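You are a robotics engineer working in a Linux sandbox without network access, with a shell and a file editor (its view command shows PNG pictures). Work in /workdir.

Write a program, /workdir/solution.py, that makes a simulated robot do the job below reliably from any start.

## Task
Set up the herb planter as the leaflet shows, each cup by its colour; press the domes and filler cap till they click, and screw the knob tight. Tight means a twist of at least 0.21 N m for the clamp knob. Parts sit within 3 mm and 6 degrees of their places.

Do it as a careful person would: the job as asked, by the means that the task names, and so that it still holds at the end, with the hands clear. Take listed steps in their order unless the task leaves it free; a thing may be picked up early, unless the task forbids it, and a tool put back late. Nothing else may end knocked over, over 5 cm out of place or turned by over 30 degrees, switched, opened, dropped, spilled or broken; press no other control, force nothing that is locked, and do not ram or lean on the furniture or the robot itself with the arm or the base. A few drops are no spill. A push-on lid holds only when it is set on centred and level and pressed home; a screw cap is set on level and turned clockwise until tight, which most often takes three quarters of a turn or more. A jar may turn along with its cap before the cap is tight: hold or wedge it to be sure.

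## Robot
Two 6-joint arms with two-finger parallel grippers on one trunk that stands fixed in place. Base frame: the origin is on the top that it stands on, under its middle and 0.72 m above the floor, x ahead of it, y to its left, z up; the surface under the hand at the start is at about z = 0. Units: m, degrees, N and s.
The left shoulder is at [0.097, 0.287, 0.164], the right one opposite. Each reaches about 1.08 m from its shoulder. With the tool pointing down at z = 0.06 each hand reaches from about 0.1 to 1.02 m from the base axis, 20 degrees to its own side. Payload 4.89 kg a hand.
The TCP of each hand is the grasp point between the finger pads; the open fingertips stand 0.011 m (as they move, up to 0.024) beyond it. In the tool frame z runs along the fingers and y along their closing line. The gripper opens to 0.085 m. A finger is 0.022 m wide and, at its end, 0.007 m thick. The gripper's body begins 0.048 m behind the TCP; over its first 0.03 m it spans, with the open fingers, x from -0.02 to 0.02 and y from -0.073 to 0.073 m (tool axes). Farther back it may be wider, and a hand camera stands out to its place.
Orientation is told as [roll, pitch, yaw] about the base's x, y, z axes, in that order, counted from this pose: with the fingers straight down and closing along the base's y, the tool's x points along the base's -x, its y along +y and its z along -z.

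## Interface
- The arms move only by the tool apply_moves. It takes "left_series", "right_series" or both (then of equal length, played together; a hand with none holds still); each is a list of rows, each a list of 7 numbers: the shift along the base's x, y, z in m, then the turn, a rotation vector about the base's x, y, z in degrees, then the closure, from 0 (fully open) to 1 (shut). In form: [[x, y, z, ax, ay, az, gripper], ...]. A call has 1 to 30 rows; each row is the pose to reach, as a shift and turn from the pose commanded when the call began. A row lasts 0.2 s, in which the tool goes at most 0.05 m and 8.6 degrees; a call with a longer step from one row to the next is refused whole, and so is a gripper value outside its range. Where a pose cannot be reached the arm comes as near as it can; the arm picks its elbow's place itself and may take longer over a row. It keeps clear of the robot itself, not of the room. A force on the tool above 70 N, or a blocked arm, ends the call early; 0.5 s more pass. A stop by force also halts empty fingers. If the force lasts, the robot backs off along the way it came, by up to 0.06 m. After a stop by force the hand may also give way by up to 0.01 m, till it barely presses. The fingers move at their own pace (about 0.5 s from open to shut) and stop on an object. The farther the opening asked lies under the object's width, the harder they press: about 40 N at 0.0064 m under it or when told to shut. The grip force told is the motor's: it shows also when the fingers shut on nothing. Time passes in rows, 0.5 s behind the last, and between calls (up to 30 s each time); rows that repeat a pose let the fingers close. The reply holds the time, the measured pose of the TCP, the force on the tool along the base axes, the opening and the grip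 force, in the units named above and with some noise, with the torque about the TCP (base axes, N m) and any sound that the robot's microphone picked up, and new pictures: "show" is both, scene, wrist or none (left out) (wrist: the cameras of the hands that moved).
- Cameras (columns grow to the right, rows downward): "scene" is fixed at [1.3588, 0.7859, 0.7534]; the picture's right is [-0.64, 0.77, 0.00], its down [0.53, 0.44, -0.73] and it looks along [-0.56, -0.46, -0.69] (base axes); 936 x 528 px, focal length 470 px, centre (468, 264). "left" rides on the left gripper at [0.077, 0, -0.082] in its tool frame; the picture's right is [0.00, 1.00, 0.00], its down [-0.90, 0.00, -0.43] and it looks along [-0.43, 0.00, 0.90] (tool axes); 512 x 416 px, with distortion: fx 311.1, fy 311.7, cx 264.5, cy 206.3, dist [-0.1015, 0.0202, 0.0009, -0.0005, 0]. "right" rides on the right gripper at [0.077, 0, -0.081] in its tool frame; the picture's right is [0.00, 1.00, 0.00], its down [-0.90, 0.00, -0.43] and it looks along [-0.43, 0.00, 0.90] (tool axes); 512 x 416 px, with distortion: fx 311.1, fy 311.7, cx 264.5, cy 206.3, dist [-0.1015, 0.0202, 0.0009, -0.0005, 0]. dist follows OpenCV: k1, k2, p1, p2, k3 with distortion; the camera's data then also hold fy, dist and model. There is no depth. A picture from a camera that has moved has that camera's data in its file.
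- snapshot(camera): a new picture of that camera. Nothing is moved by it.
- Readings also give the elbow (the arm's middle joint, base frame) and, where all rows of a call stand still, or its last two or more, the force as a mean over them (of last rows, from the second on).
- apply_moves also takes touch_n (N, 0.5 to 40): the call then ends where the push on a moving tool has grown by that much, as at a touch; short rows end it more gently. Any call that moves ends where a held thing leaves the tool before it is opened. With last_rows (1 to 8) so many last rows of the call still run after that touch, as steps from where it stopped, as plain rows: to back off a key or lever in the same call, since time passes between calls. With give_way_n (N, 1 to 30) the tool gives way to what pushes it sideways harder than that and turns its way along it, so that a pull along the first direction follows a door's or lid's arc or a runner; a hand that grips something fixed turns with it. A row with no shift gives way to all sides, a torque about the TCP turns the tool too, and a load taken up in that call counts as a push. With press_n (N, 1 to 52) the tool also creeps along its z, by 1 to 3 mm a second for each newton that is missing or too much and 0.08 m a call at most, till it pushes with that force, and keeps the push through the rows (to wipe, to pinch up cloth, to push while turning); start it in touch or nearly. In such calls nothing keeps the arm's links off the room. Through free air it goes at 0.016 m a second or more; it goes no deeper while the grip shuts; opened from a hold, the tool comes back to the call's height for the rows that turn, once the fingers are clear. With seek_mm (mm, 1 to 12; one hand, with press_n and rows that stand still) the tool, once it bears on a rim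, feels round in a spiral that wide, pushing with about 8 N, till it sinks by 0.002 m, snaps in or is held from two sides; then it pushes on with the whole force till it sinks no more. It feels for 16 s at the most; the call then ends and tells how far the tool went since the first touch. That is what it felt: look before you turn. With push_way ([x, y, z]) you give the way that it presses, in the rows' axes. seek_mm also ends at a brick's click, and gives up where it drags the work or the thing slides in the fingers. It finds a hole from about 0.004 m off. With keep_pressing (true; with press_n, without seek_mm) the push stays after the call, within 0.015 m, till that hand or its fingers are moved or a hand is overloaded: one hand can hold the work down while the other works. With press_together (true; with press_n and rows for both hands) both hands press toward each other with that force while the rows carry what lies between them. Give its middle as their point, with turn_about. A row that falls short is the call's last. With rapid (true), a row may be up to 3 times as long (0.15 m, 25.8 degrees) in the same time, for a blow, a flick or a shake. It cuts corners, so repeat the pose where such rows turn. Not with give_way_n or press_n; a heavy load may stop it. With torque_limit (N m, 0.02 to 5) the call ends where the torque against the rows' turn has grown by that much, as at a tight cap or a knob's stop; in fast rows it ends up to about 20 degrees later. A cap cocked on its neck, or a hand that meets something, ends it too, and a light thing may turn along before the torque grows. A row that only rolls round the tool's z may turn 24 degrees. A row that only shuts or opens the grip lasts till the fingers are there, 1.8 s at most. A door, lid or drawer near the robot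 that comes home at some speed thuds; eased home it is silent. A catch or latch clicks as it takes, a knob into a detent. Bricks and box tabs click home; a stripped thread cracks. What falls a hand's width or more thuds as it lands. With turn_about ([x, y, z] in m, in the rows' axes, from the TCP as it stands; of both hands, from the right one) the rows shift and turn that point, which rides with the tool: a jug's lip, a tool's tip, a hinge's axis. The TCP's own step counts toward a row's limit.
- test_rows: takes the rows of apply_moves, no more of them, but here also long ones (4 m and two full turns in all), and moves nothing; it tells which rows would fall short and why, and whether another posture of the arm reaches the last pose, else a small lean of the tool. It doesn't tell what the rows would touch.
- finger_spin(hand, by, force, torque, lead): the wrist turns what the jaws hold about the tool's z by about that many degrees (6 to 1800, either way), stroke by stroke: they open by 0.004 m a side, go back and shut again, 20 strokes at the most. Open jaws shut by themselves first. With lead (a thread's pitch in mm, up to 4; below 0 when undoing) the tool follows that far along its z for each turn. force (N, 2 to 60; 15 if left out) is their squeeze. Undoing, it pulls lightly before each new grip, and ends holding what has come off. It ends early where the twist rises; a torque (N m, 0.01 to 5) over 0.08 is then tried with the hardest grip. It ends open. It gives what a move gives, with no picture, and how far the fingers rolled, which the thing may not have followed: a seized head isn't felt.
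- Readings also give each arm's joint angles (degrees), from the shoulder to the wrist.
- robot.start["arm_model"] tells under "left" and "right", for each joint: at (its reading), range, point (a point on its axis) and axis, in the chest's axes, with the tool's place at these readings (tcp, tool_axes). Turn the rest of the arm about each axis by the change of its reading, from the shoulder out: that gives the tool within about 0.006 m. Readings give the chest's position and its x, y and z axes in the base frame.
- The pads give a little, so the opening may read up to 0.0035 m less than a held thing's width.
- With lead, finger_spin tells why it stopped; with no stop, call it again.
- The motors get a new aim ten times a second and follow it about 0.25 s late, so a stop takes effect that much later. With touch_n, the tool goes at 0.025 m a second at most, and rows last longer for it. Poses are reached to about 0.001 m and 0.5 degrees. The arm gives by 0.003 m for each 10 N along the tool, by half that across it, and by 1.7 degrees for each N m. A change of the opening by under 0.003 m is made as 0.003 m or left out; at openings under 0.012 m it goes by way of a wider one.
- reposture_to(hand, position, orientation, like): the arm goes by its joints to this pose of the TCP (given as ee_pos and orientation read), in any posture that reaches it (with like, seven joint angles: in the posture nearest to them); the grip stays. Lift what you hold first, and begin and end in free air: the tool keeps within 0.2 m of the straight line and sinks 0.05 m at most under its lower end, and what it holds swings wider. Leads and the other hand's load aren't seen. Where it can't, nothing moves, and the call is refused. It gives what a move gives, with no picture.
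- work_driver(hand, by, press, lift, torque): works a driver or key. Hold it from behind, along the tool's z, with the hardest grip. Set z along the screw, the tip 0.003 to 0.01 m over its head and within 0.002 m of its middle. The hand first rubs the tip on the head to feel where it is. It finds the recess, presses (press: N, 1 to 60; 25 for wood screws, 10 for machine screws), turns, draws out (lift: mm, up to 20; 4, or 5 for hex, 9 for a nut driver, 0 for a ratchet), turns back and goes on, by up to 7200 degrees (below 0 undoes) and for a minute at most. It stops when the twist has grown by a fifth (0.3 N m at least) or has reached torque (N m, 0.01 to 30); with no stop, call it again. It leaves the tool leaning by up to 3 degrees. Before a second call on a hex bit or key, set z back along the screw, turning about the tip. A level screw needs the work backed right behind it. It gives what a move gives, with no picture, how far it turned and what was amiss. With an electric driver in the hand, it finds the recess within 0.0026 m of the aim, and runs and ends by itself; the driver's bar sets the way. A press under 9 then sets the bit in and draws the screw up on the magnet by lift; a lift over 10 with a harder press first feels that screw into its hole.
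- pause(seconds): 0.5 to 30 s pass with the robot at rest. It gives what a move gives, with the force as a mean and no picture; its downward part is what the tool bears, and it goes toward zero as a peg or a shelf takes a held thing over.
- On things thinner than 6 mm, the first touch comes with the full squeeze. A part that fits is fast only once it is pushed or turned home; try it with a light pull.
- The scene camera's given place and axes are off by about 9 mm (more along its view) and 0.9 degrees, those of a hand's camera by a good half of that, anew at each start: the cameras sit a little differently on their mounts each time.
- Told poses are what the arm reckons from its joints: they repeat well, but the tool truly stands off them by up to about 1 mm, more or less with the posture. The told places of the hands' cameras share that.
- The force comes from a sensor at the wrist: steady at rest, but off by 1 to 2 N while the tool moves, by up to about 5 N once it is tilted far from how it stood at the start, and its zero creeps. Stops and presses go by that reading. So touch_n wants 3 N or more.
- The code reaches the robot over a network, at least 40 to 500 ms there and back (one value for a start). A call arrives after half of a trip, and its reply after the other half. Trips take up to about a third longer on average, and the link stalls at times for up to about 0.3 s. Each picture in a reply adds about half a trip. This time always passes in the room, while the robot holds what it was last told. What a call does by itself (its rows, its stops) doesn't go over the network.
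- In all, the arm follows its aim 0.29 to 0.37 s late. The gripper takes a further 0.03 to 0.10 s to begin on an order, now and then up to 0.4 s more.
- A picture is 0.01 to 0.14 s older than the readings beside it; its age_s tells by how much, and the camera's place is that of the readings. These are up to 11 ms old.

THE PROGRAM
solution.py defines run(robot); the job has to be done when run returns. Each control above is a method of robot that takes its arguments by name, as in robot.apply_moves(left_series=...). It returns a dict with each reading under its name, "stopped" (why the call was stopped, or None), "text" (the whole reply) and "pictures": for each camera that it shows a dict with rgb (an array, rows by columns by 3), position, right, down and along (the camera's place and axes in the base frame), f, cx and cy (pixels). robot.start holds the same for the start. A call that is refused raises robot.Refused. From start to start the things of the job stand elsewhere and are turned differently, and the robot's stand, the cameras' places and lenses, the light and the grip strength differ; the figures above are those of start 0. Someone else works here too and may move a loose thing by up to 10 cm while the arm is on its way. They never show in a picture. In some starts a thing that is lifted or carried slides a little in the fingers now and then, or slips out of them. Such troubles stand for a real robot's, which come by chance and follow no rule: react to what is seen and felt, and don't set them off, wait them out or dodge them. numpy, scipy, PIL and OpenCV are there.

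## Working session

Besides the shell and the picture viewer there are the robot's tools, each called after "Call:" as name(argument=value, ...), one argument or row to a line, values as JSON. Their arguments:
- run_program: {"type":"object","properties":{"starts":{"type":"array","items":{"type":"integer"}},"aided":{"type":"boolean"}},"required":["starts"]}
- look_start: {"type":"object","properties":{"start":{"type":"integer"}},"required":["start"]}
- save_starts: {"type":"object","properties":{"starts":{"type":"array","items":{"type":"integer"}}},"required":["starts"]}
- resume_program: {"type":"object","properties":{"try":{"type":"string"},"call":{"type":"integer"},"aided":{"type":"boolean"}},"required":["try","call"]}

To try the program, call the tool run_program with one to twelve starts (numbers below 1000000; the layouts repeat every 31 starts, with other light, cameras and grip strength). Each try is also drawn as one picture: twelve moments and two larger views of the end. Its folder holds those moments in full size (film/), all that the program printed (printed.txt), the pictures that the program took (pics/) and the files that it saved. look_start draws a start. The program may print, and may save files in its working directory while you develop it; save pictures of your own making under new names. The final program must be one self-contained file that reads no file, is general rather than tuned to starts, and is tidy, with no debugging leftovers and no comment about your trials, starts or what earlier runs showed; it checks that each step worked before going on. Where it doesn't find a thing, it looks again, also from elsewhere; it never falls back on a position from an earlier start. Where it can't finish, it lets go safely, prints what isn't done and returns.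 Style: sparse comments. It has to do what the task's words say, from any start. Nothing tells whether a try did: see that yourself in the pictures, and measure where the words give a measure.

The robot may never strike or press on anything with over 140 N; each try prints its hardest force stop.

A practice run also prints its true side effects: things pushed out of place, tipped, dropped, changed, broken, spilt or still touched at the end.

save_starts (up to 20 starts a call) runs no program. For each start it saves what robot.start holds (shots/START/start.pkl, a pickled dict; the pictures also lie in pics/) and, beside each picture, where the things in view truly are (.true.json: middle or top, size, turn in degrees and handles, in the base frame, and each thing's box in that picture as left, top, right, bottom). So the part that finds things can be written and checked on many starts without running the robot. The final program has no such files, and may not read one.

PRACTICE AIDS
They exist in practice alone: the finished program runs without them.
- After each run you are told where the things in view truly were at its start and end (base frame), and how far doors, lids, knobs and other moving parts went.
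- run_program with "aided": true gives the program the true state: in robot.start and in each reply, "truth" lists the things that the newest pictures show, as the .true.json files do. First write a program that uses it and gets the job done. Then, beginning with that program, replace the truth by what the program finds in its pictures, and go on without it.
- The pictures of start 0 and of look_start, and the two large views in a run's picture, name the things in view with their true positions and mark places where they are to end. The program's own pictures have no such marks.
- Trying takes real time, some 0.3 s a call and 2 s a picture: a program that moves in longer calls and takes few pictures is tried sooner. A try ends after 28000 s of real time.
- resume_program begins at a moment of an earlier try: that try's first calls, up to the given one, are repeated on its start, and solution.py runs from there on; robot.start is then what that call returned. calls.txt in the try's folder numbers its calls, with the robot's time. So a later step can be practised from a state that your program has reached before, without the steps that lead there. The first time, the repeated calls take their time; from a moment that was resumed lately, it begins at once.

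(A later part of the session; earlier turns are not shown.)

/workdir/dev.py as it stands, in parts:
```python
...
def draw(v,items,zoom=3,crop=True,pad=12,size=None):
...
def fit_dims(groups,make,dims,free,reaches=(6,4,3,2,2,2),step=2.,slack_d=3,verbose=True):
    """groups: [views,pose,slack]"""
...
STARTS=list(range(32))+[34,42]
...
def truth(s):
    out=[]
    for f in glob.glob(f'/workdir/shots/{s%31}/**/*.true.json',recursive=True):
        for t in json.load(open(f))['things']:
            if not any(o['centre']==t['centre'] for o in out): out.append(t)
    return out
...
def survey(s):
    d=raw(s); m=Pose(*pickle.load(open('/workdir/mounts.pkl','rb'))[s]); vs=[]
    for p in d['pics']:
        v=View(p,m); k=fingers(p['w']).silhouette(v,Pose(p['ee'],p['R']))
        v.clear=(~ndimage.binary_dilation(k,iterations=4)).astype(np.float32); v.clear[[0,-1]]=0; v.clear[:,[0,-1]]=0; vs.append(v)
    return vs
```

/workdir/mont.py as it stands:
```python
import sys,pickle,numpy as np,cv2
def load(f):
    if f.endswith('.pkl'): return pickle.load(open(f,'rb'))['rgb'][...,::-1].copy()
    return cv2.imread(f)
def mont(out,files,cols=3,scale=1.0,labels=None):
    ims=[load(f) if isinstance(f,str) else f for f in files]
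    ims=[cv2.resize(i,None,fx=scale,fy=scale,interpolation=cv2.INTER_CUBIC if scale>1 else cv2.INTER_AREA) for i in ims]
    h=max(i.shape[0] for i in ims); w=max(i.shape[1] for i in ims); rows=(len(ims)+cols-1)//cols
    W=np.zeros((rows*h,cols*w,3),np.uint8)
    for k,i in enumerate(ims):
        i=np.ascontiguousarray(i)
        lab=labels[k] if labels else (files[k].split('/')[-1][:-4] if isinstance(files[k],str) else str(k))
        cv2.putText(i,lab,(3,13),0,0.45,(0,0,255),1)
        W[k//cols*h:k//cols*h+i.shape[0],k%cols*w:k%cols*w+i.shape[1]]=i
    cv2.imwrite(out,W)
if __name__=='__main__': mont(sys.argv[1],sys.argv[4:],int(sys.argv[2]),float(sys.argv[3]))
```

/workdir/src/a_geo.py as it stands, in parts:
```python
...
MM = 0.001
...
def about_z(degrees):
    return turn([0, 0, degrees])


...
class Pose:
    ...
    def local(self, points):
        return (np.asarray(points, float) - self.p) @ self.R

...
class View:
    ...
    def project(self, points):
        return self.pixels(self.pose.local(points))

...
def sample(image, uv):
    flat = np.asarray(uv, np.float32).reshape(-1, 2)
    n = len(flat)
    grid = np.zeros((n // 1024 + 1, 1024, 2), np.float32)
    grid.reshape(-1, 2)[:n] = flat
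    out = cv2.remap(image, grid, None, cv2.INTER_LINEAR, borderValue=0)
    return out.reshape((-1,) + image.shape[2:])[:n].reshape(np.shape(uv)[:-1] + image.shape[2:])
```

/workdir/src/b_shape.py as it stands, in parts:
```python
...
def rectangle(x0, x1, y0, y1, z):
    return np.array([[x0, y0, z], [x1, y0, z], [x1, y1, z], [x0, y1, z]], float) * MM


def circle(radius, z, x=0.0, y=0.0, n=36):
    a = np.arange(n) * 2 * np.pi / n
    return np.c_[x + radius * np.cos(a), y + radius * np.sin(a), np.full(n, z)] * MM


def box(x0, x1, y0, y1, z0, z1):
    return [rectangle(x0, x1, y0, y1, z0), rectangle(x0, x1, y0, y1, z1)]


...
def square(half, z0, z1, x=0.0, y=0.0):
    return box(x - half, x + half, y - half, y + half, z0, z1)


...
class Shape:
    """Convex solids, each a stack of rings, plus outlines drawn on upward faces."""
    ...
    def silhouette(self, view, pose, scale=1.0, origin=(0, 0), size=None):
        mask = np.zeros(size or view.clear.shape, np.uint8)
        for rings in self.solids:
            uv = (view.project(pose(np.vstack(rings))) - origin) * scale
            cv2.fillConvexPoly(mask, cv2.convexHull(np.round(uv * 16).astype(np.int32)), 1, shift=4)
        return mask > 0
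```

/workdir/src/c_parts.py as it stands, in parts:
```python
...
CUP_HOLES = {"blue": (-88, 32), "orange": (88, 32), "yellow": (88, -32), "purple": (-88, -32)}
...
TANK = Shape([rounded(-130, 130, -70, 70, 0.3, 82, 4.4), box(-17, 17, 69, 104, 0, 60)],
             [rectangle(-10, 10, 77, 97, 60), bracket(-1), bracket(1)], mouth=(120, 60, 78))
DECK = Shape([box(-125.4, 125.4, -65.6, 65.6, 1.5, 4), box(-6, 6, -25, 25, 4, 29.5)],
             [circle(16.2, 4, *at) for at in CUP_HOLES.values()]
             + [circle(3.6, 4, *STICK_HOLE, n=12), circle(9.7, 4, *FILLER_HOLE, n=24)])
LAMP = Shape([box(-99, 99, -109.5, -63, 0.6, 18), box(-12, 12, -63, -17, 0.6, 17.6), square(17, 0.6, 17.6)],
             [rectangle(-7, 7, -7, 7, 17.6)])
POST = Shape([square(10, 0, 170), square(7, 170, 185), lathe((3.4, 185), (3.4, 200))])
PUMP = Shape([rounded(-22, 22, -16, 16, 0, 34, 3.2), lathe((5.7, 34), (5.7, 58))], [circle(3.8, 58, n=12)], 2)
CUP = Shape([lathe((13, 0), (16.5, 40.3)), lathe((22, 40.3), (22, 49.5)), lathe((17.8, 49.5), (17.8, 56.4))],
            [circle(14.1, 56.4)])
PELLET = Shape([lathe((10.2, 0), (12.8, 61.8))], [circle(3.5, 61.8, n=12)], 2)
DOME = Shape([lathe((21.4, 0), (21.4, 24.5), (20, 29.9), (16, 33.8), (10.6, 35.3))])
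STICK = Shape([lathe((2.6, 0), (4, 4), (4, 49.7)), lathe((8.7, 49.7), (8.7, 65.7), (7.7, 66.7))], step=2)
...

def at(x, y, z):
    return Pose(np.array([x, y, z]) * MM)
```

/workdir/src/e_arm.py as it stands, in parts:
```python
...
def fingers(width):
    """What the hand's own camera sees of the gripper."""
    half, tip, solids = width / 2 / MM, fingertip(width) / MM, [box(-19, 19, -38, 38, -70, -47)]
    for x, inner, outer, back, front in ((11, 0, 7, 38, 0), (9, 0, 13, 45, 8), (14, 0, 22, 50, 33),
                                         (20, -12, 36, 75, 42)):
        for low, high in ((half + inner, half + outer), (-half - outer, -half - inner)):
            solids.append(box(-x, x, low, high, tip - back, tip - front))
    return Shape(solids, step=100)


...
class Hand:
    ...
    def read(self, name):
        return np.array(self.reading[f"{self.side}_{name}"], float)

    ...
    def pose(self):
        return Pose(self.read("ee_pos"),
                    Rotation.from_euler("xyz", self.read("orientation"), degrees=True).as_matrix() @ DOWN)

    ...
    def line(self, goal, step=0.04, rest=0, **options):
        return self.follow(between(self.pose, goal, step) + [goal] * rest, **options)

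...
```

View /workdir/v/m.png

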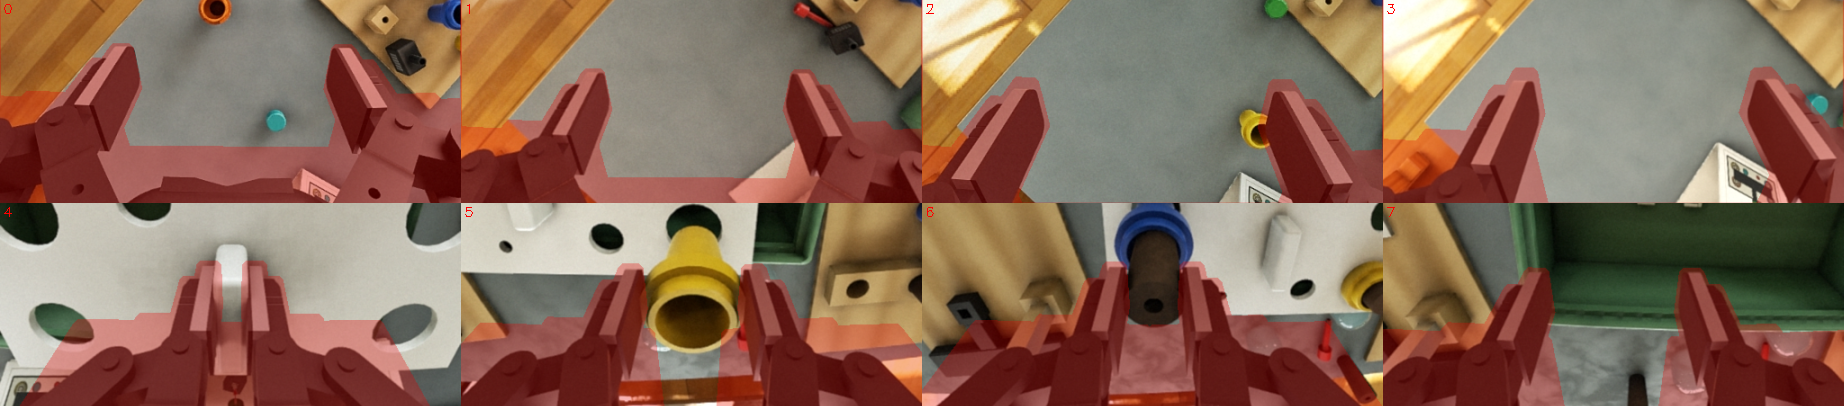

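```bash
cd /workdir; sed -i 's/box(-19, 19, -38, 38, -70, -47)/box(-16, 16, -38, 38, -70, -52)/; s/(20, -12, 36, 75, 42))/(16, 0, 32, 75, 46))/' src/e_arm.py
cat > v/t.py <<'E'
exec(open('dev.py').read())
def mosaic(vs,pose,z,xr,yr,res):
    xs=np.arange(xr[0],xr[1],res); ys=np.arange(yr[1],yr[0],-res)
    P=pose(np.stack([*np.meshgrid(xs,ys),np.full((len(ys),len(xs)),z)],-1)*MM)
    best=np.zeros(P.shape[:2]); im=np.zeros(P.shape,np.float32)
    for v in vs:
        uv=v.project(P); d=v.pose.p-P; w=(sample(v.clear,uv)>.99)*(d[...,2]/np.linalg.norm(d,axis=-1))*(v.pose.local(P)[...,2]>.1)
        k=w>best; im[k]=sample(v.rgb,uv)[k]; best[k]=w[k]
    im=im[...,::-1].astype(np.uint8).copy()
    for x in range(int(np.ceil(xr[0]/50))*50,int(xr[1]),50):
        u=int((x-xr[0])/res); cv2.line(im,(u,0),(u,6),(0,255,255)); cv2.putText(im,str(x),(u-10,28),0,.4,(0,255,255))
    for y in range(int(np.ceil(yr[0]/50))*50,int(yr[1]),50):
        u=int((yr[1]-y)/res); cv2.line(im,(0,u),(6,u),(0,255,255)); cv2.putText(im,str(y),(8,u+4),0,.4,(0,255,255))
    return im
ims=[]
for s in (19,25,26):
    vs=survey(s); T=truth(s)
    pel=sorted([t['centre'] for t in T if t['name']=='seed pellet' and t['yaw']==45])[0]
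    post=[t for t in T if t['name']=='lamp post'][0]
    ims.append(mosaic(vs,Pose([*pel[:2],0],about_z(45)),8,(-200,250),(-200,250),.9))
    ims.append(mosaic(vs,Pose([*post['centre'][:2],0],about_z(post['yaw'])),8,(-330,120),(-220,230),.9))
mont('v/m.png',ims[::2]+ims[1::2],3,1)
E
python v/t.py
```

```text
(no output)
```

View /workdir/v/m.png

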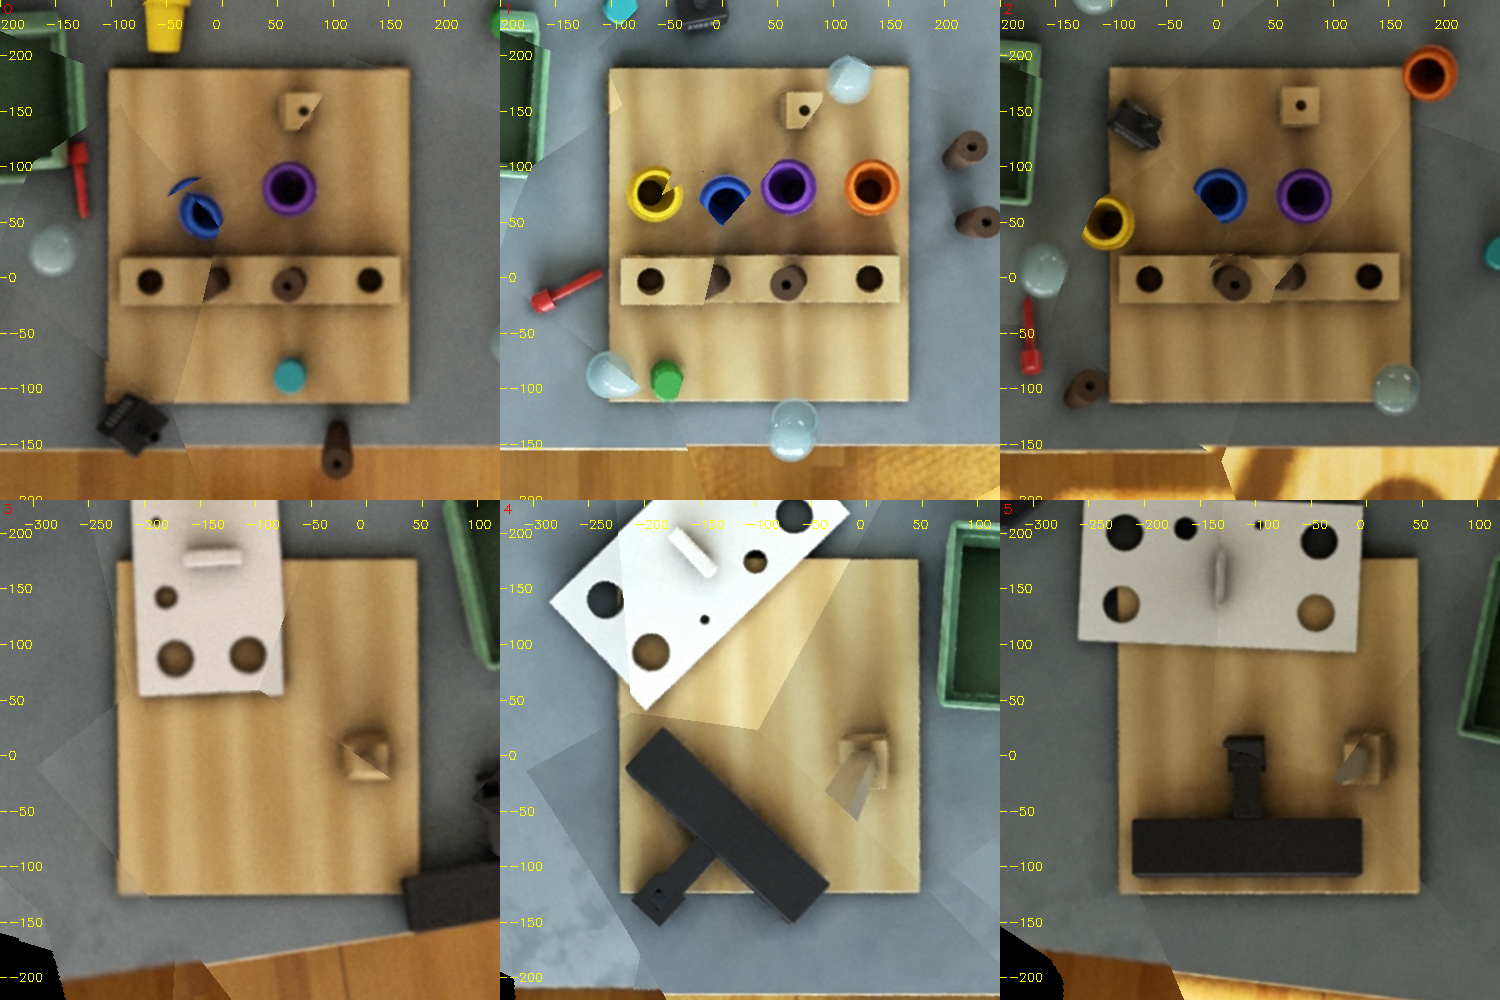

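```bash
cd /workdir; cat > v/t.py <<'E'
exec(open('dev.py').read())
G1=[];G2=[]
for s in (19,25,26):
    vs=survey(s); T=truth(s)
    pel=sorted([t['centre'] for t in T if t['name']=='seed pellet' and t['yaw']==45])[0]
    post=[t for t in T if t['name']=='lamp post'][0]
    G1.append([vs,Pose([*pel[:2],0],about_z(45))@at(33,38,0),[3,3,1,0,0,1]])
    G2.append([vs,Pose([*post['centre'][:2],0],about_z(post['yaw']))@at(-87,26,0),[3,3,1,0,0,1]])
def tray(d): return Shape([box(-d['a'],d['a'],-d['b'],d['b'],0,8),box(-d['r'],d['r'],d['y0'],d['y1'],8,d['h']),square(d['s'],8,d['h2'],d['bx'],d['by'])],[circle(d['hr'],d['h'],x,-38,n=16) for x in (-99,-33,33,99)]+[circle(4,d['h2'],d['bx'],d['by'],n=12)])
d=dict(a=135,b=150,r=118,y0=-57,y1=-19,h=26,s=15,h2=36,bx=33,by=112,hr=11)
d=fit_dims(G1,tray,d,list(d),reaches=(8,6,4,3,2,2),slack_d=5); print([g[1].p for g in G1])
ims=[draw(G1[1][0][k],[(tray(d),G1[1][1])],size=600) for k in (6,13)]
def st(d): return Shape([box(-d['a'],d['a'],-d['b'],d['b'],0,8),square(d['s'],8,d['h2'],d['bx'],d['by'])])
d=dict(a=135,b=150,s=19,h2=40,bx=87,by=-26)
d=fit_dims(G2,st,d,list(d),reaches=(8,6,4,3,2,2),slack_d=5)
ims+=[draw(G2[0][0][k],[(st(d),G2[0][1])],size=600) for k in (8,)]
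vs=survey(31); G=[[vs,Pose([.51,.495,0],about_z(55.6)),[10,10,0,0,0,3]]]
def lf(d): return Shape([[rectangle(-d['a'],d['a'],0,3,0),rectangle(-d['a'],d['a'],d['l'],d['l']+3,d['h'])],box(-d['f'],d['f'],3,d['b'],0,3)])
d=dict(a=210,l=117,h=278,f=200,b=190)
d=fit_dims(G,lf,d,list(d),reaches=(15,12,8,6,4,3,2,2),slack_d=10)
ims+=[draw(vs[k],[(lf(d),G[0][1])],crop=False,zoom=1.17) for k in (5,7,0)]
mont('v/m.png',ims,3,1)
E
python v/t.py
```

```text
{'a': 134.96, 'b': 150.21, 'r': 125.21, 'y0': -57.96, 'y1': -17.63, 'h': 24.33, 's': 14.97, 'h2': 38.22, 'bx': 33.04, 'by': 112.17, 'hr': 11.4} med 0.29 found 0.93
    [ 0.891   0.4727 -0.001 ] 44.94 0.0
    [0.8906 0.4734 0.0001] 44.95 0.0
    [0.8205 0.4739 0.0003] 45.04 0.0
[array([ 0.891 ,  0.4727, -0.001 ]), array([0.8906, 0.4734, 0.0001]), array([0.8205, 0.4739, 0.0003])]
{'a': 135.07, 'b': 150.35, 's': 19.83, 'h2': 37.85, 'bx': 87.92, 'by': -26.62} med 0.25 found 0.81
    [ 0.44    0.0385 -0.0009] 36.45 0.0
    [ 0.4179  0.0717 -0.0002] 45.16 0.0
    [0.3396 0.0444 0.0002] 52.24 0.0
{'a': 210.95, 'l': 140.28, 'h': 267.43, 'f': 211.05, 'b': 190.01} med 0.4 found 0.97
    [0.5026 0.4962 0.    ] 56.55 0.0
```

View /workdir/v/m.png

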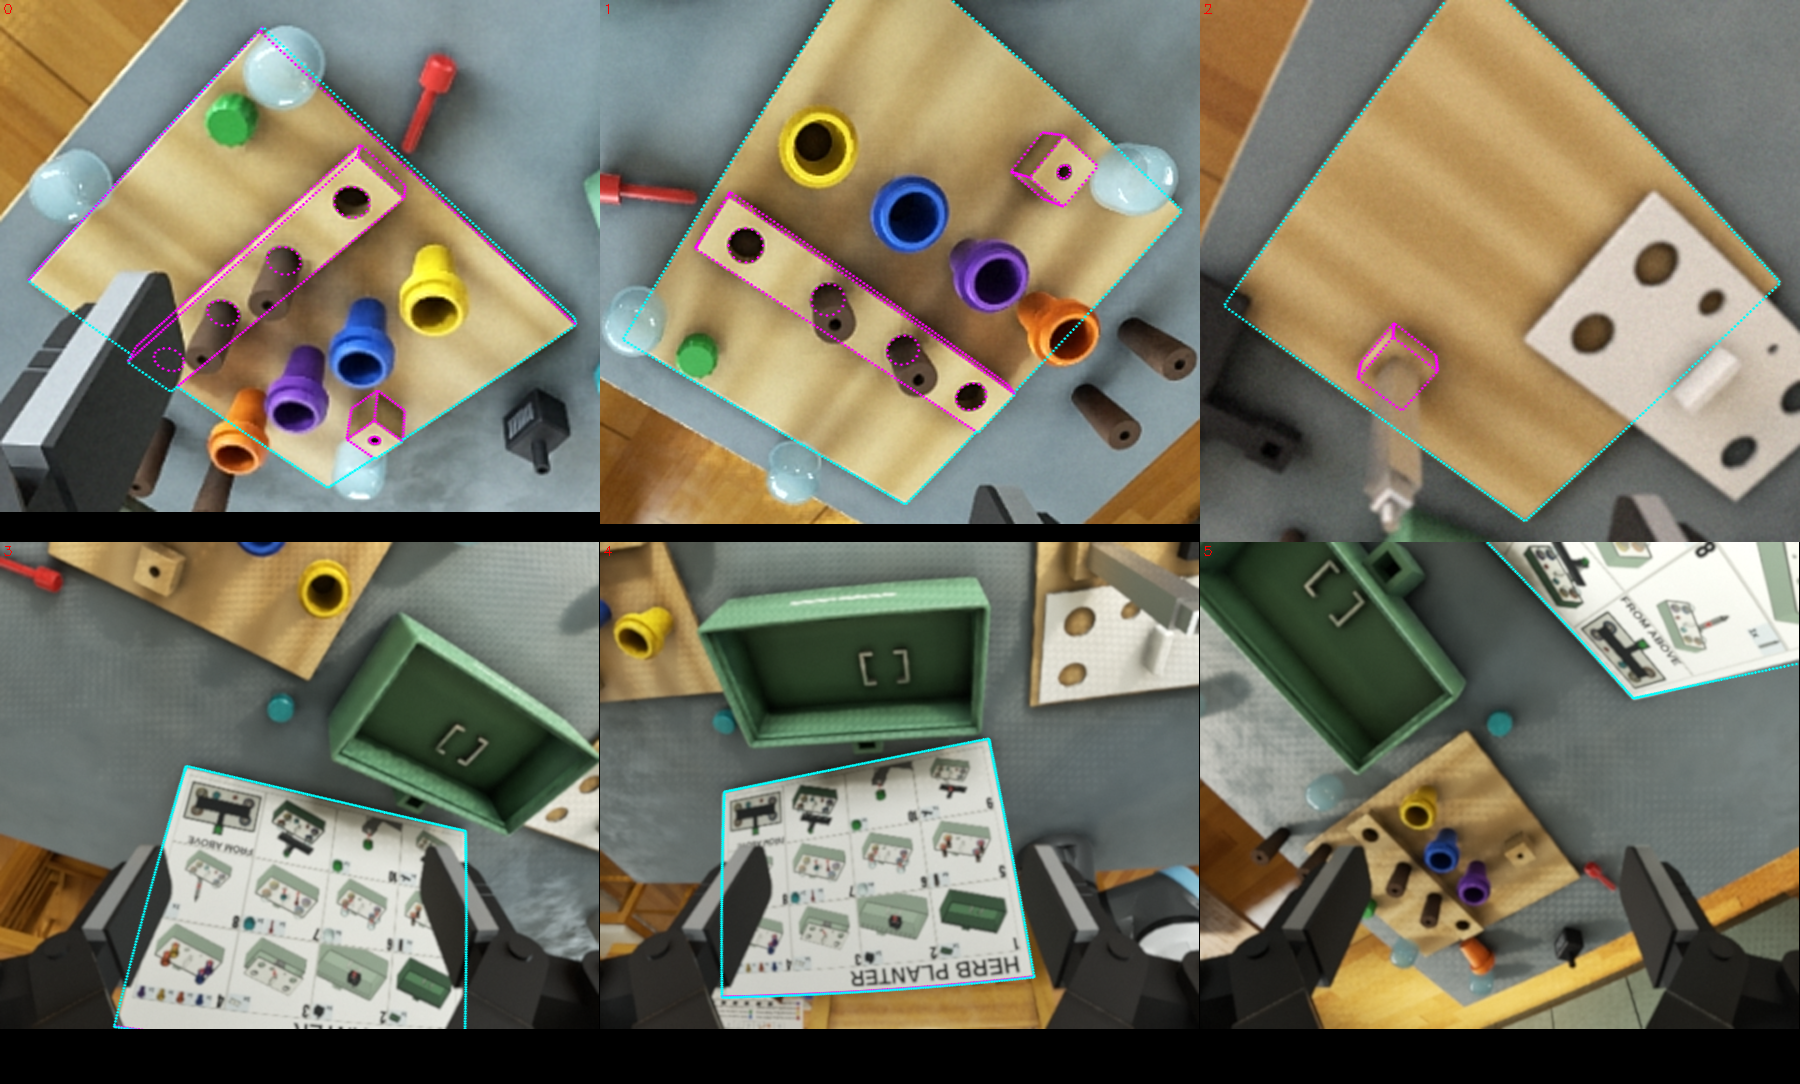

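```bash
cd /workdir; python - <<'E'
s=open('src/c_parts.py').read()
s=s.replace('''

def at(x''','''TRAY = Shape([box(-135, 135, -150, 150, 0, 8), box(-125, 125, -58, -18, 8, 24), square(15, 8, 38, 33, 112)],
             [circle(11.4, 24, x, -38, n=16) for x in (-99, -33, 33, 99)], step=5)
STAND = Shape([box(-135, 135, -150, 150, 0, 8), square(20, 8, 38, 88, -26.5)], step=5)
LEAFLET = Shape([[rectangle(-211, 211, 0, 3, 0), rectangle(-211, 211, 140, 143, 267.5)], box(-211, 211, 3, 190, 0, 3)],
                step=7)


def at(x''')
open('src/c_parts.py','w').write(s)
E
cat >> dev.py <<'E'
NAMES={'planter tank':('tank',TANK),'water pump':('pump',PUMP),'planter deck':('deck',DECK),'seed pellet':('pellet',PELLET),'level stick':('stick',STICK),'lamp post':('post',POST),'grow lamp':('lamp',LAMP),'clear dome':('dome',DOME),**{c+' pod cup':(c,CUP) for c in CUP_HOLES}}
def true_pose(t):
    if t['name'] not in NAMES or t['tilt']>2: return None
    R=about_z(t['yaw']); off={'planter tank':-17,'grow lamp':47}.get(t['name'],0)
    return Pose(np.array([*t['centre'][:2],t['foot_top_z'][0]])+R@[0,off*MM,0],R)
E
cat > v/t.py <<'E'
exec(open('dev.py').read())
def grey(v):
    px=v.rgb[v.clear>0][::7]+4; f=np.c_[np.log(px[:,0]/px[:,1]),np.log(px[:,2]/px[:,1]),np.log(px.mean(1))]
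    c=np.array([-.05,0,4.7])
    for s in ([.15,.15,.6],[.08,.08,.4],[.04,.04,.3],[.04,.04,.3]):
        w=np.exp(-.5*(((f-c)/s)**2).sum(1)); c=w@f/w.sum()
    return c,w.mean()
D={}; print(set(t['name'] for s in range(31) for t in truth(s)))
for s in STARTS:
    vs=survey(s); T=truth(s); g=np.array([grey(v)[0] for v in vs])
    if s%3==0: print(s,np.median(g,0).round(2),g.std(0).round(3),np.exp(g[:,2]).round(0))
    for v,c in zip(vs,g):
        P=[(NAMES[t['name']],true_pose(t)) for t in T if true_pose(t)]
        P.sort(key=lambda x:-np.linalg.norm(x[1](x[0][1].middle)-v.pose.p)+(0 if x[0][0] in('deck','lamp') else 1))
        lab=np.full(v.clear.shape,'',object)
        for (n,sh),p in P:
            if v.pose.local(p(sh.corners))[:,2].min()<.1: continue
            m=sh.silhouette(v,p); lab[m]=''; lab[ndimage.binary_erosion(m,iterations=2)]=n
        wb=np.exp([np.median(g[:,0]),0,np.median(g[:,1])]); wb*=np.exp(c[2])/wb.mean()
        for n in set(lab.ravel()):
            px=((v.smooth+4)/wb)[(lab==n)&(v.clear>0)]
            if len(px)>20: D.setdefault(n,[]).append(px[np.random.choice(len(px),60 if n else 400)])
pickle.dump(D,open('v/cols.pkl','wb'))
E
python v/t.py
cat > v/t2.py <<'E'
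import pickle,numpy as np,cv2
from mont import mont
D=pickle.load(open('v/cols.pkl','rb')); ims=[];L=[]
for n,a in D.items():
    px=np.vstack(a); r,g,b=px.T; S=px.sum(1)
    x=(r-(g+b)/2)/S; y=(g-b)*.866/S; hue=np.degrees(np.arctan2(y,x)); sat=np.hypot(x,y); lum=np.log(S/3)
    im=np.full((330,660,3),255,np.uint8)
    for o,(u,w) in ((0,(165+x*190,165-y*190)),(330,(10+sat*380,110-lum*90))):
        for uu,ww,c in zip(u,w,px): cv2.circle(im,(int(o+uu),int(ww)),0,tuple(map(float,np.clip(c[::-1]*110,0,215))),-1)
    cv2.line(im,(165,0),(165,330),(0,0,0));cv2.line(im,(0,165),(330,165),(0,0,0));cv2.line(im,(340,110),(660,110),(0,0,0)); cv2.line(im,(340,0),(340,330),(0,0,0))
    ims.append(im);L.append(n or 'rest'); q=lambda z:np.percentile(z,[10,50,90]).round(2)
    print(n.ljust(7),'hue',q(hue).round(0),'sat',q(sat),'lum',q(lum),'x',q(x),'y',q(y))
mont('v/m.png',ims,3,.95,L)
E
PYTHONPATH=. python v/t2.py
```

```text
{'water pump', 'lamp post', 'yellow pod cup', 'planter deck', 'grow lamp', 'purple pod cup', 'planter tank', 'blue pod cup', 'clear dome', 'seed pellet', 'level stick', 'orange pod cup'}
0 [-0.02 -0.08  4.84] [0.004 0.008 0.094] [146. 163. 133. 147. 121. 128. 118. 132. 121. 122. 118. 135. 120. 126.]
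3 [-0.05 -0.07  4.4 ] [0.012 0.008 0.052] [79. 84. 80. 78. 83. 72. 80. 87. 82. 84. 88. 80. 88. 78.]
6 [-0.11  0.02  4.77] [0.007 0.004 0.067] [134. 136. 119. 129. 121. 116. 112. 107. 117. 117. 122. 111. 114. 124.]
9 [-0.03 -0.08  4.68] [0.012 0.01  0.067] [114. 107.  91. 106.  98. 100. 108. 109. 114. 103. 115. 114. 115. 104.]
12 [ 0.04 -0.1   4.64] [0.009 0.008 0.055] [103. 112. 105. 113.  96. 101. 100. 104. 105. 107. 109.  95.  96.  99.]
15 [-0.07 -0.04  4.94] [0.01  0.006 0.095] [147. 153. 153. 141. 136. 121. 135. 107. 129. 151. 144. 133. 139. 145.]
18 [-0.09 -0.02  4.54] [0.009 0.005 0.062] [ 97.  98. 103.  96.  96.  91.  89. 102.  91.  90.  82.  95.  86.  91.]
21 [-0.05 -0.01  4.86] [0.011 0.008 0.082] [129. 122. 112. 118. 135. 133. 147. 116. 138. 115. 115. 133. 129. 136.]
24 [-0.05 -0.02  4.54] [0.007 0.004 0.067] [ 98. 105.  92.  96.  96.  99.  94. 102.  89.  82.  89.  88.  89.  87.]
27 [ 0.01 -0.12  4.88] [0.008 0.011 0.05 ] [124. 127. 128. 125. 134. 127. 137. 140. 148. 140. 130. 129. 134. 140.]
30 [-0.04  0.02  4.97] [0.009 0.007 0.073] [143. 157. 148. 169. 139. 159. 139. 162. 143. 141. 134. 144. 130. 152.]
42 [-0.05  0.03  4.58] [0.007 0.007 0.065] [108.  95. 101.  95. 100.  97. 111. 102. 104.  90.  90.  91.  90.  98.]Traceback (most recent call last):
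  File "/workdir/v/t2.py", line 1, in <module>
    import pickle,numpy as np,cv2
ModuleNotFoundError: No module named 'cv2'
```

View /workdir/v/m.png

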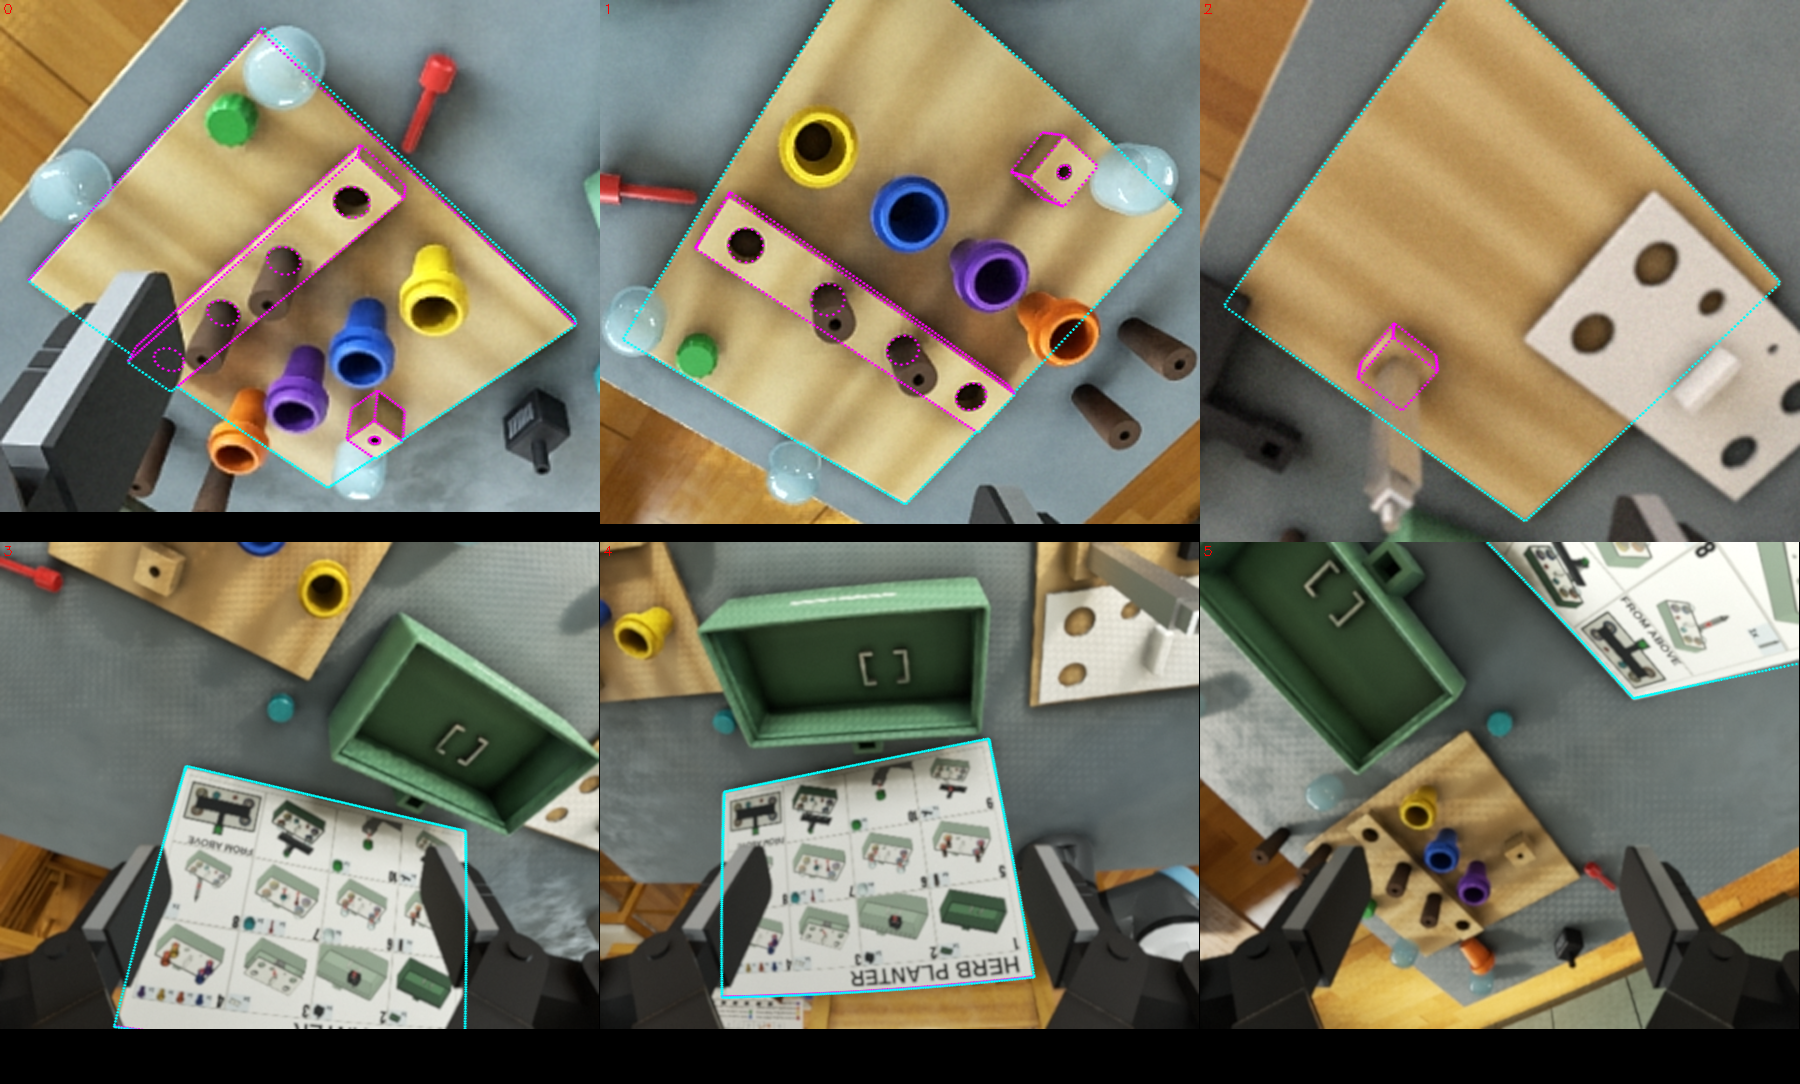

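```bash
cd /workdir; rm v/m.png; cp v/t2.py t2.py; python t2.py
```

```text
        hue [-146.   28.   64.] sat [0.   0.02 0.33] lum [-0.43 -0.    0.34] x [-0.01  0.02  0.29] y [-0.01  0.01  0.17]
dome    hue [-177. -165.  175.] sat [0.02 0.03 0.04] lum [0.02 0.25 0.47] x [-0.04 -0.03  0.  ] y [-0.01 -0.    0.01]
blue    hue [-136. -133. -126.] sat [0.22 0.35 0.5 ] lum [-2.08 -0.64 -0.14] x [-0.33 -0.24 -0.14] y [-0.37 -0.25 -0.17]
pellet  hue [18. 21. 28.] sat [0.15 0.18 0.24] lum [-1.6  -0.8  -0.44] x [0.13 0.17 0.23] y [0.05 0.07 0.1 ]
pump    hue [-37.  16.  40.] sat [0.01 0.03 0.09] lum [-1.72 -1.17 -0.65] x [0.   0.03 0.08] y [-0.01  0.01  0.04]
purple  hue [-89. -83. -66.] sat [0.18 0.24 0.33] lum [-2.06 -0.61 -0.09] x [0.   0.03 0.08] y [-0.33 -0.24 -0.17]
tank    hue [ 93. 115. 130.] sat [0.07 0.11 0.15] lum [-1.2  -0.64  0.11] x [-0.07 -0.04 -0.01] y [0.06 0.1  0.14]
yellow  hue [33. 44. 49.] sat [0.31 0.4  0.47] lum [-1.4  -0.06  0.29] x [0.21 0.28 0.39] y [0.21 0.27 0.3 ]
post    hue [21. 30. 35.] sat [0.04 0.1  0.19] lum [-0.23  0.05  0.31] x [0.03 0.09 0.16] y [0.02 0.05 0.1 ]
deck    hue [-19.  15.  30.] sat [0.01 0.03 0.06] lum [0.03 0.56 0.7 ] x [0.01 0.03 0.06] y [-0.    0.01  0.03]
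lamp    hue [-1. 13. 27.] sat [0.02 0.04 0.1 ] lum [-1.55 -0.88 -0.52] x [0.02 0.04 0.09] y [-0.    0.01  0.04]
orange  hue [ 9. 19. 25.] sat [0.36 0.49 0.64] lum [-1.55 -0.3   0.1 ] x [0.33 0.46 0.63] y [0.09 0.15 0.18]
```

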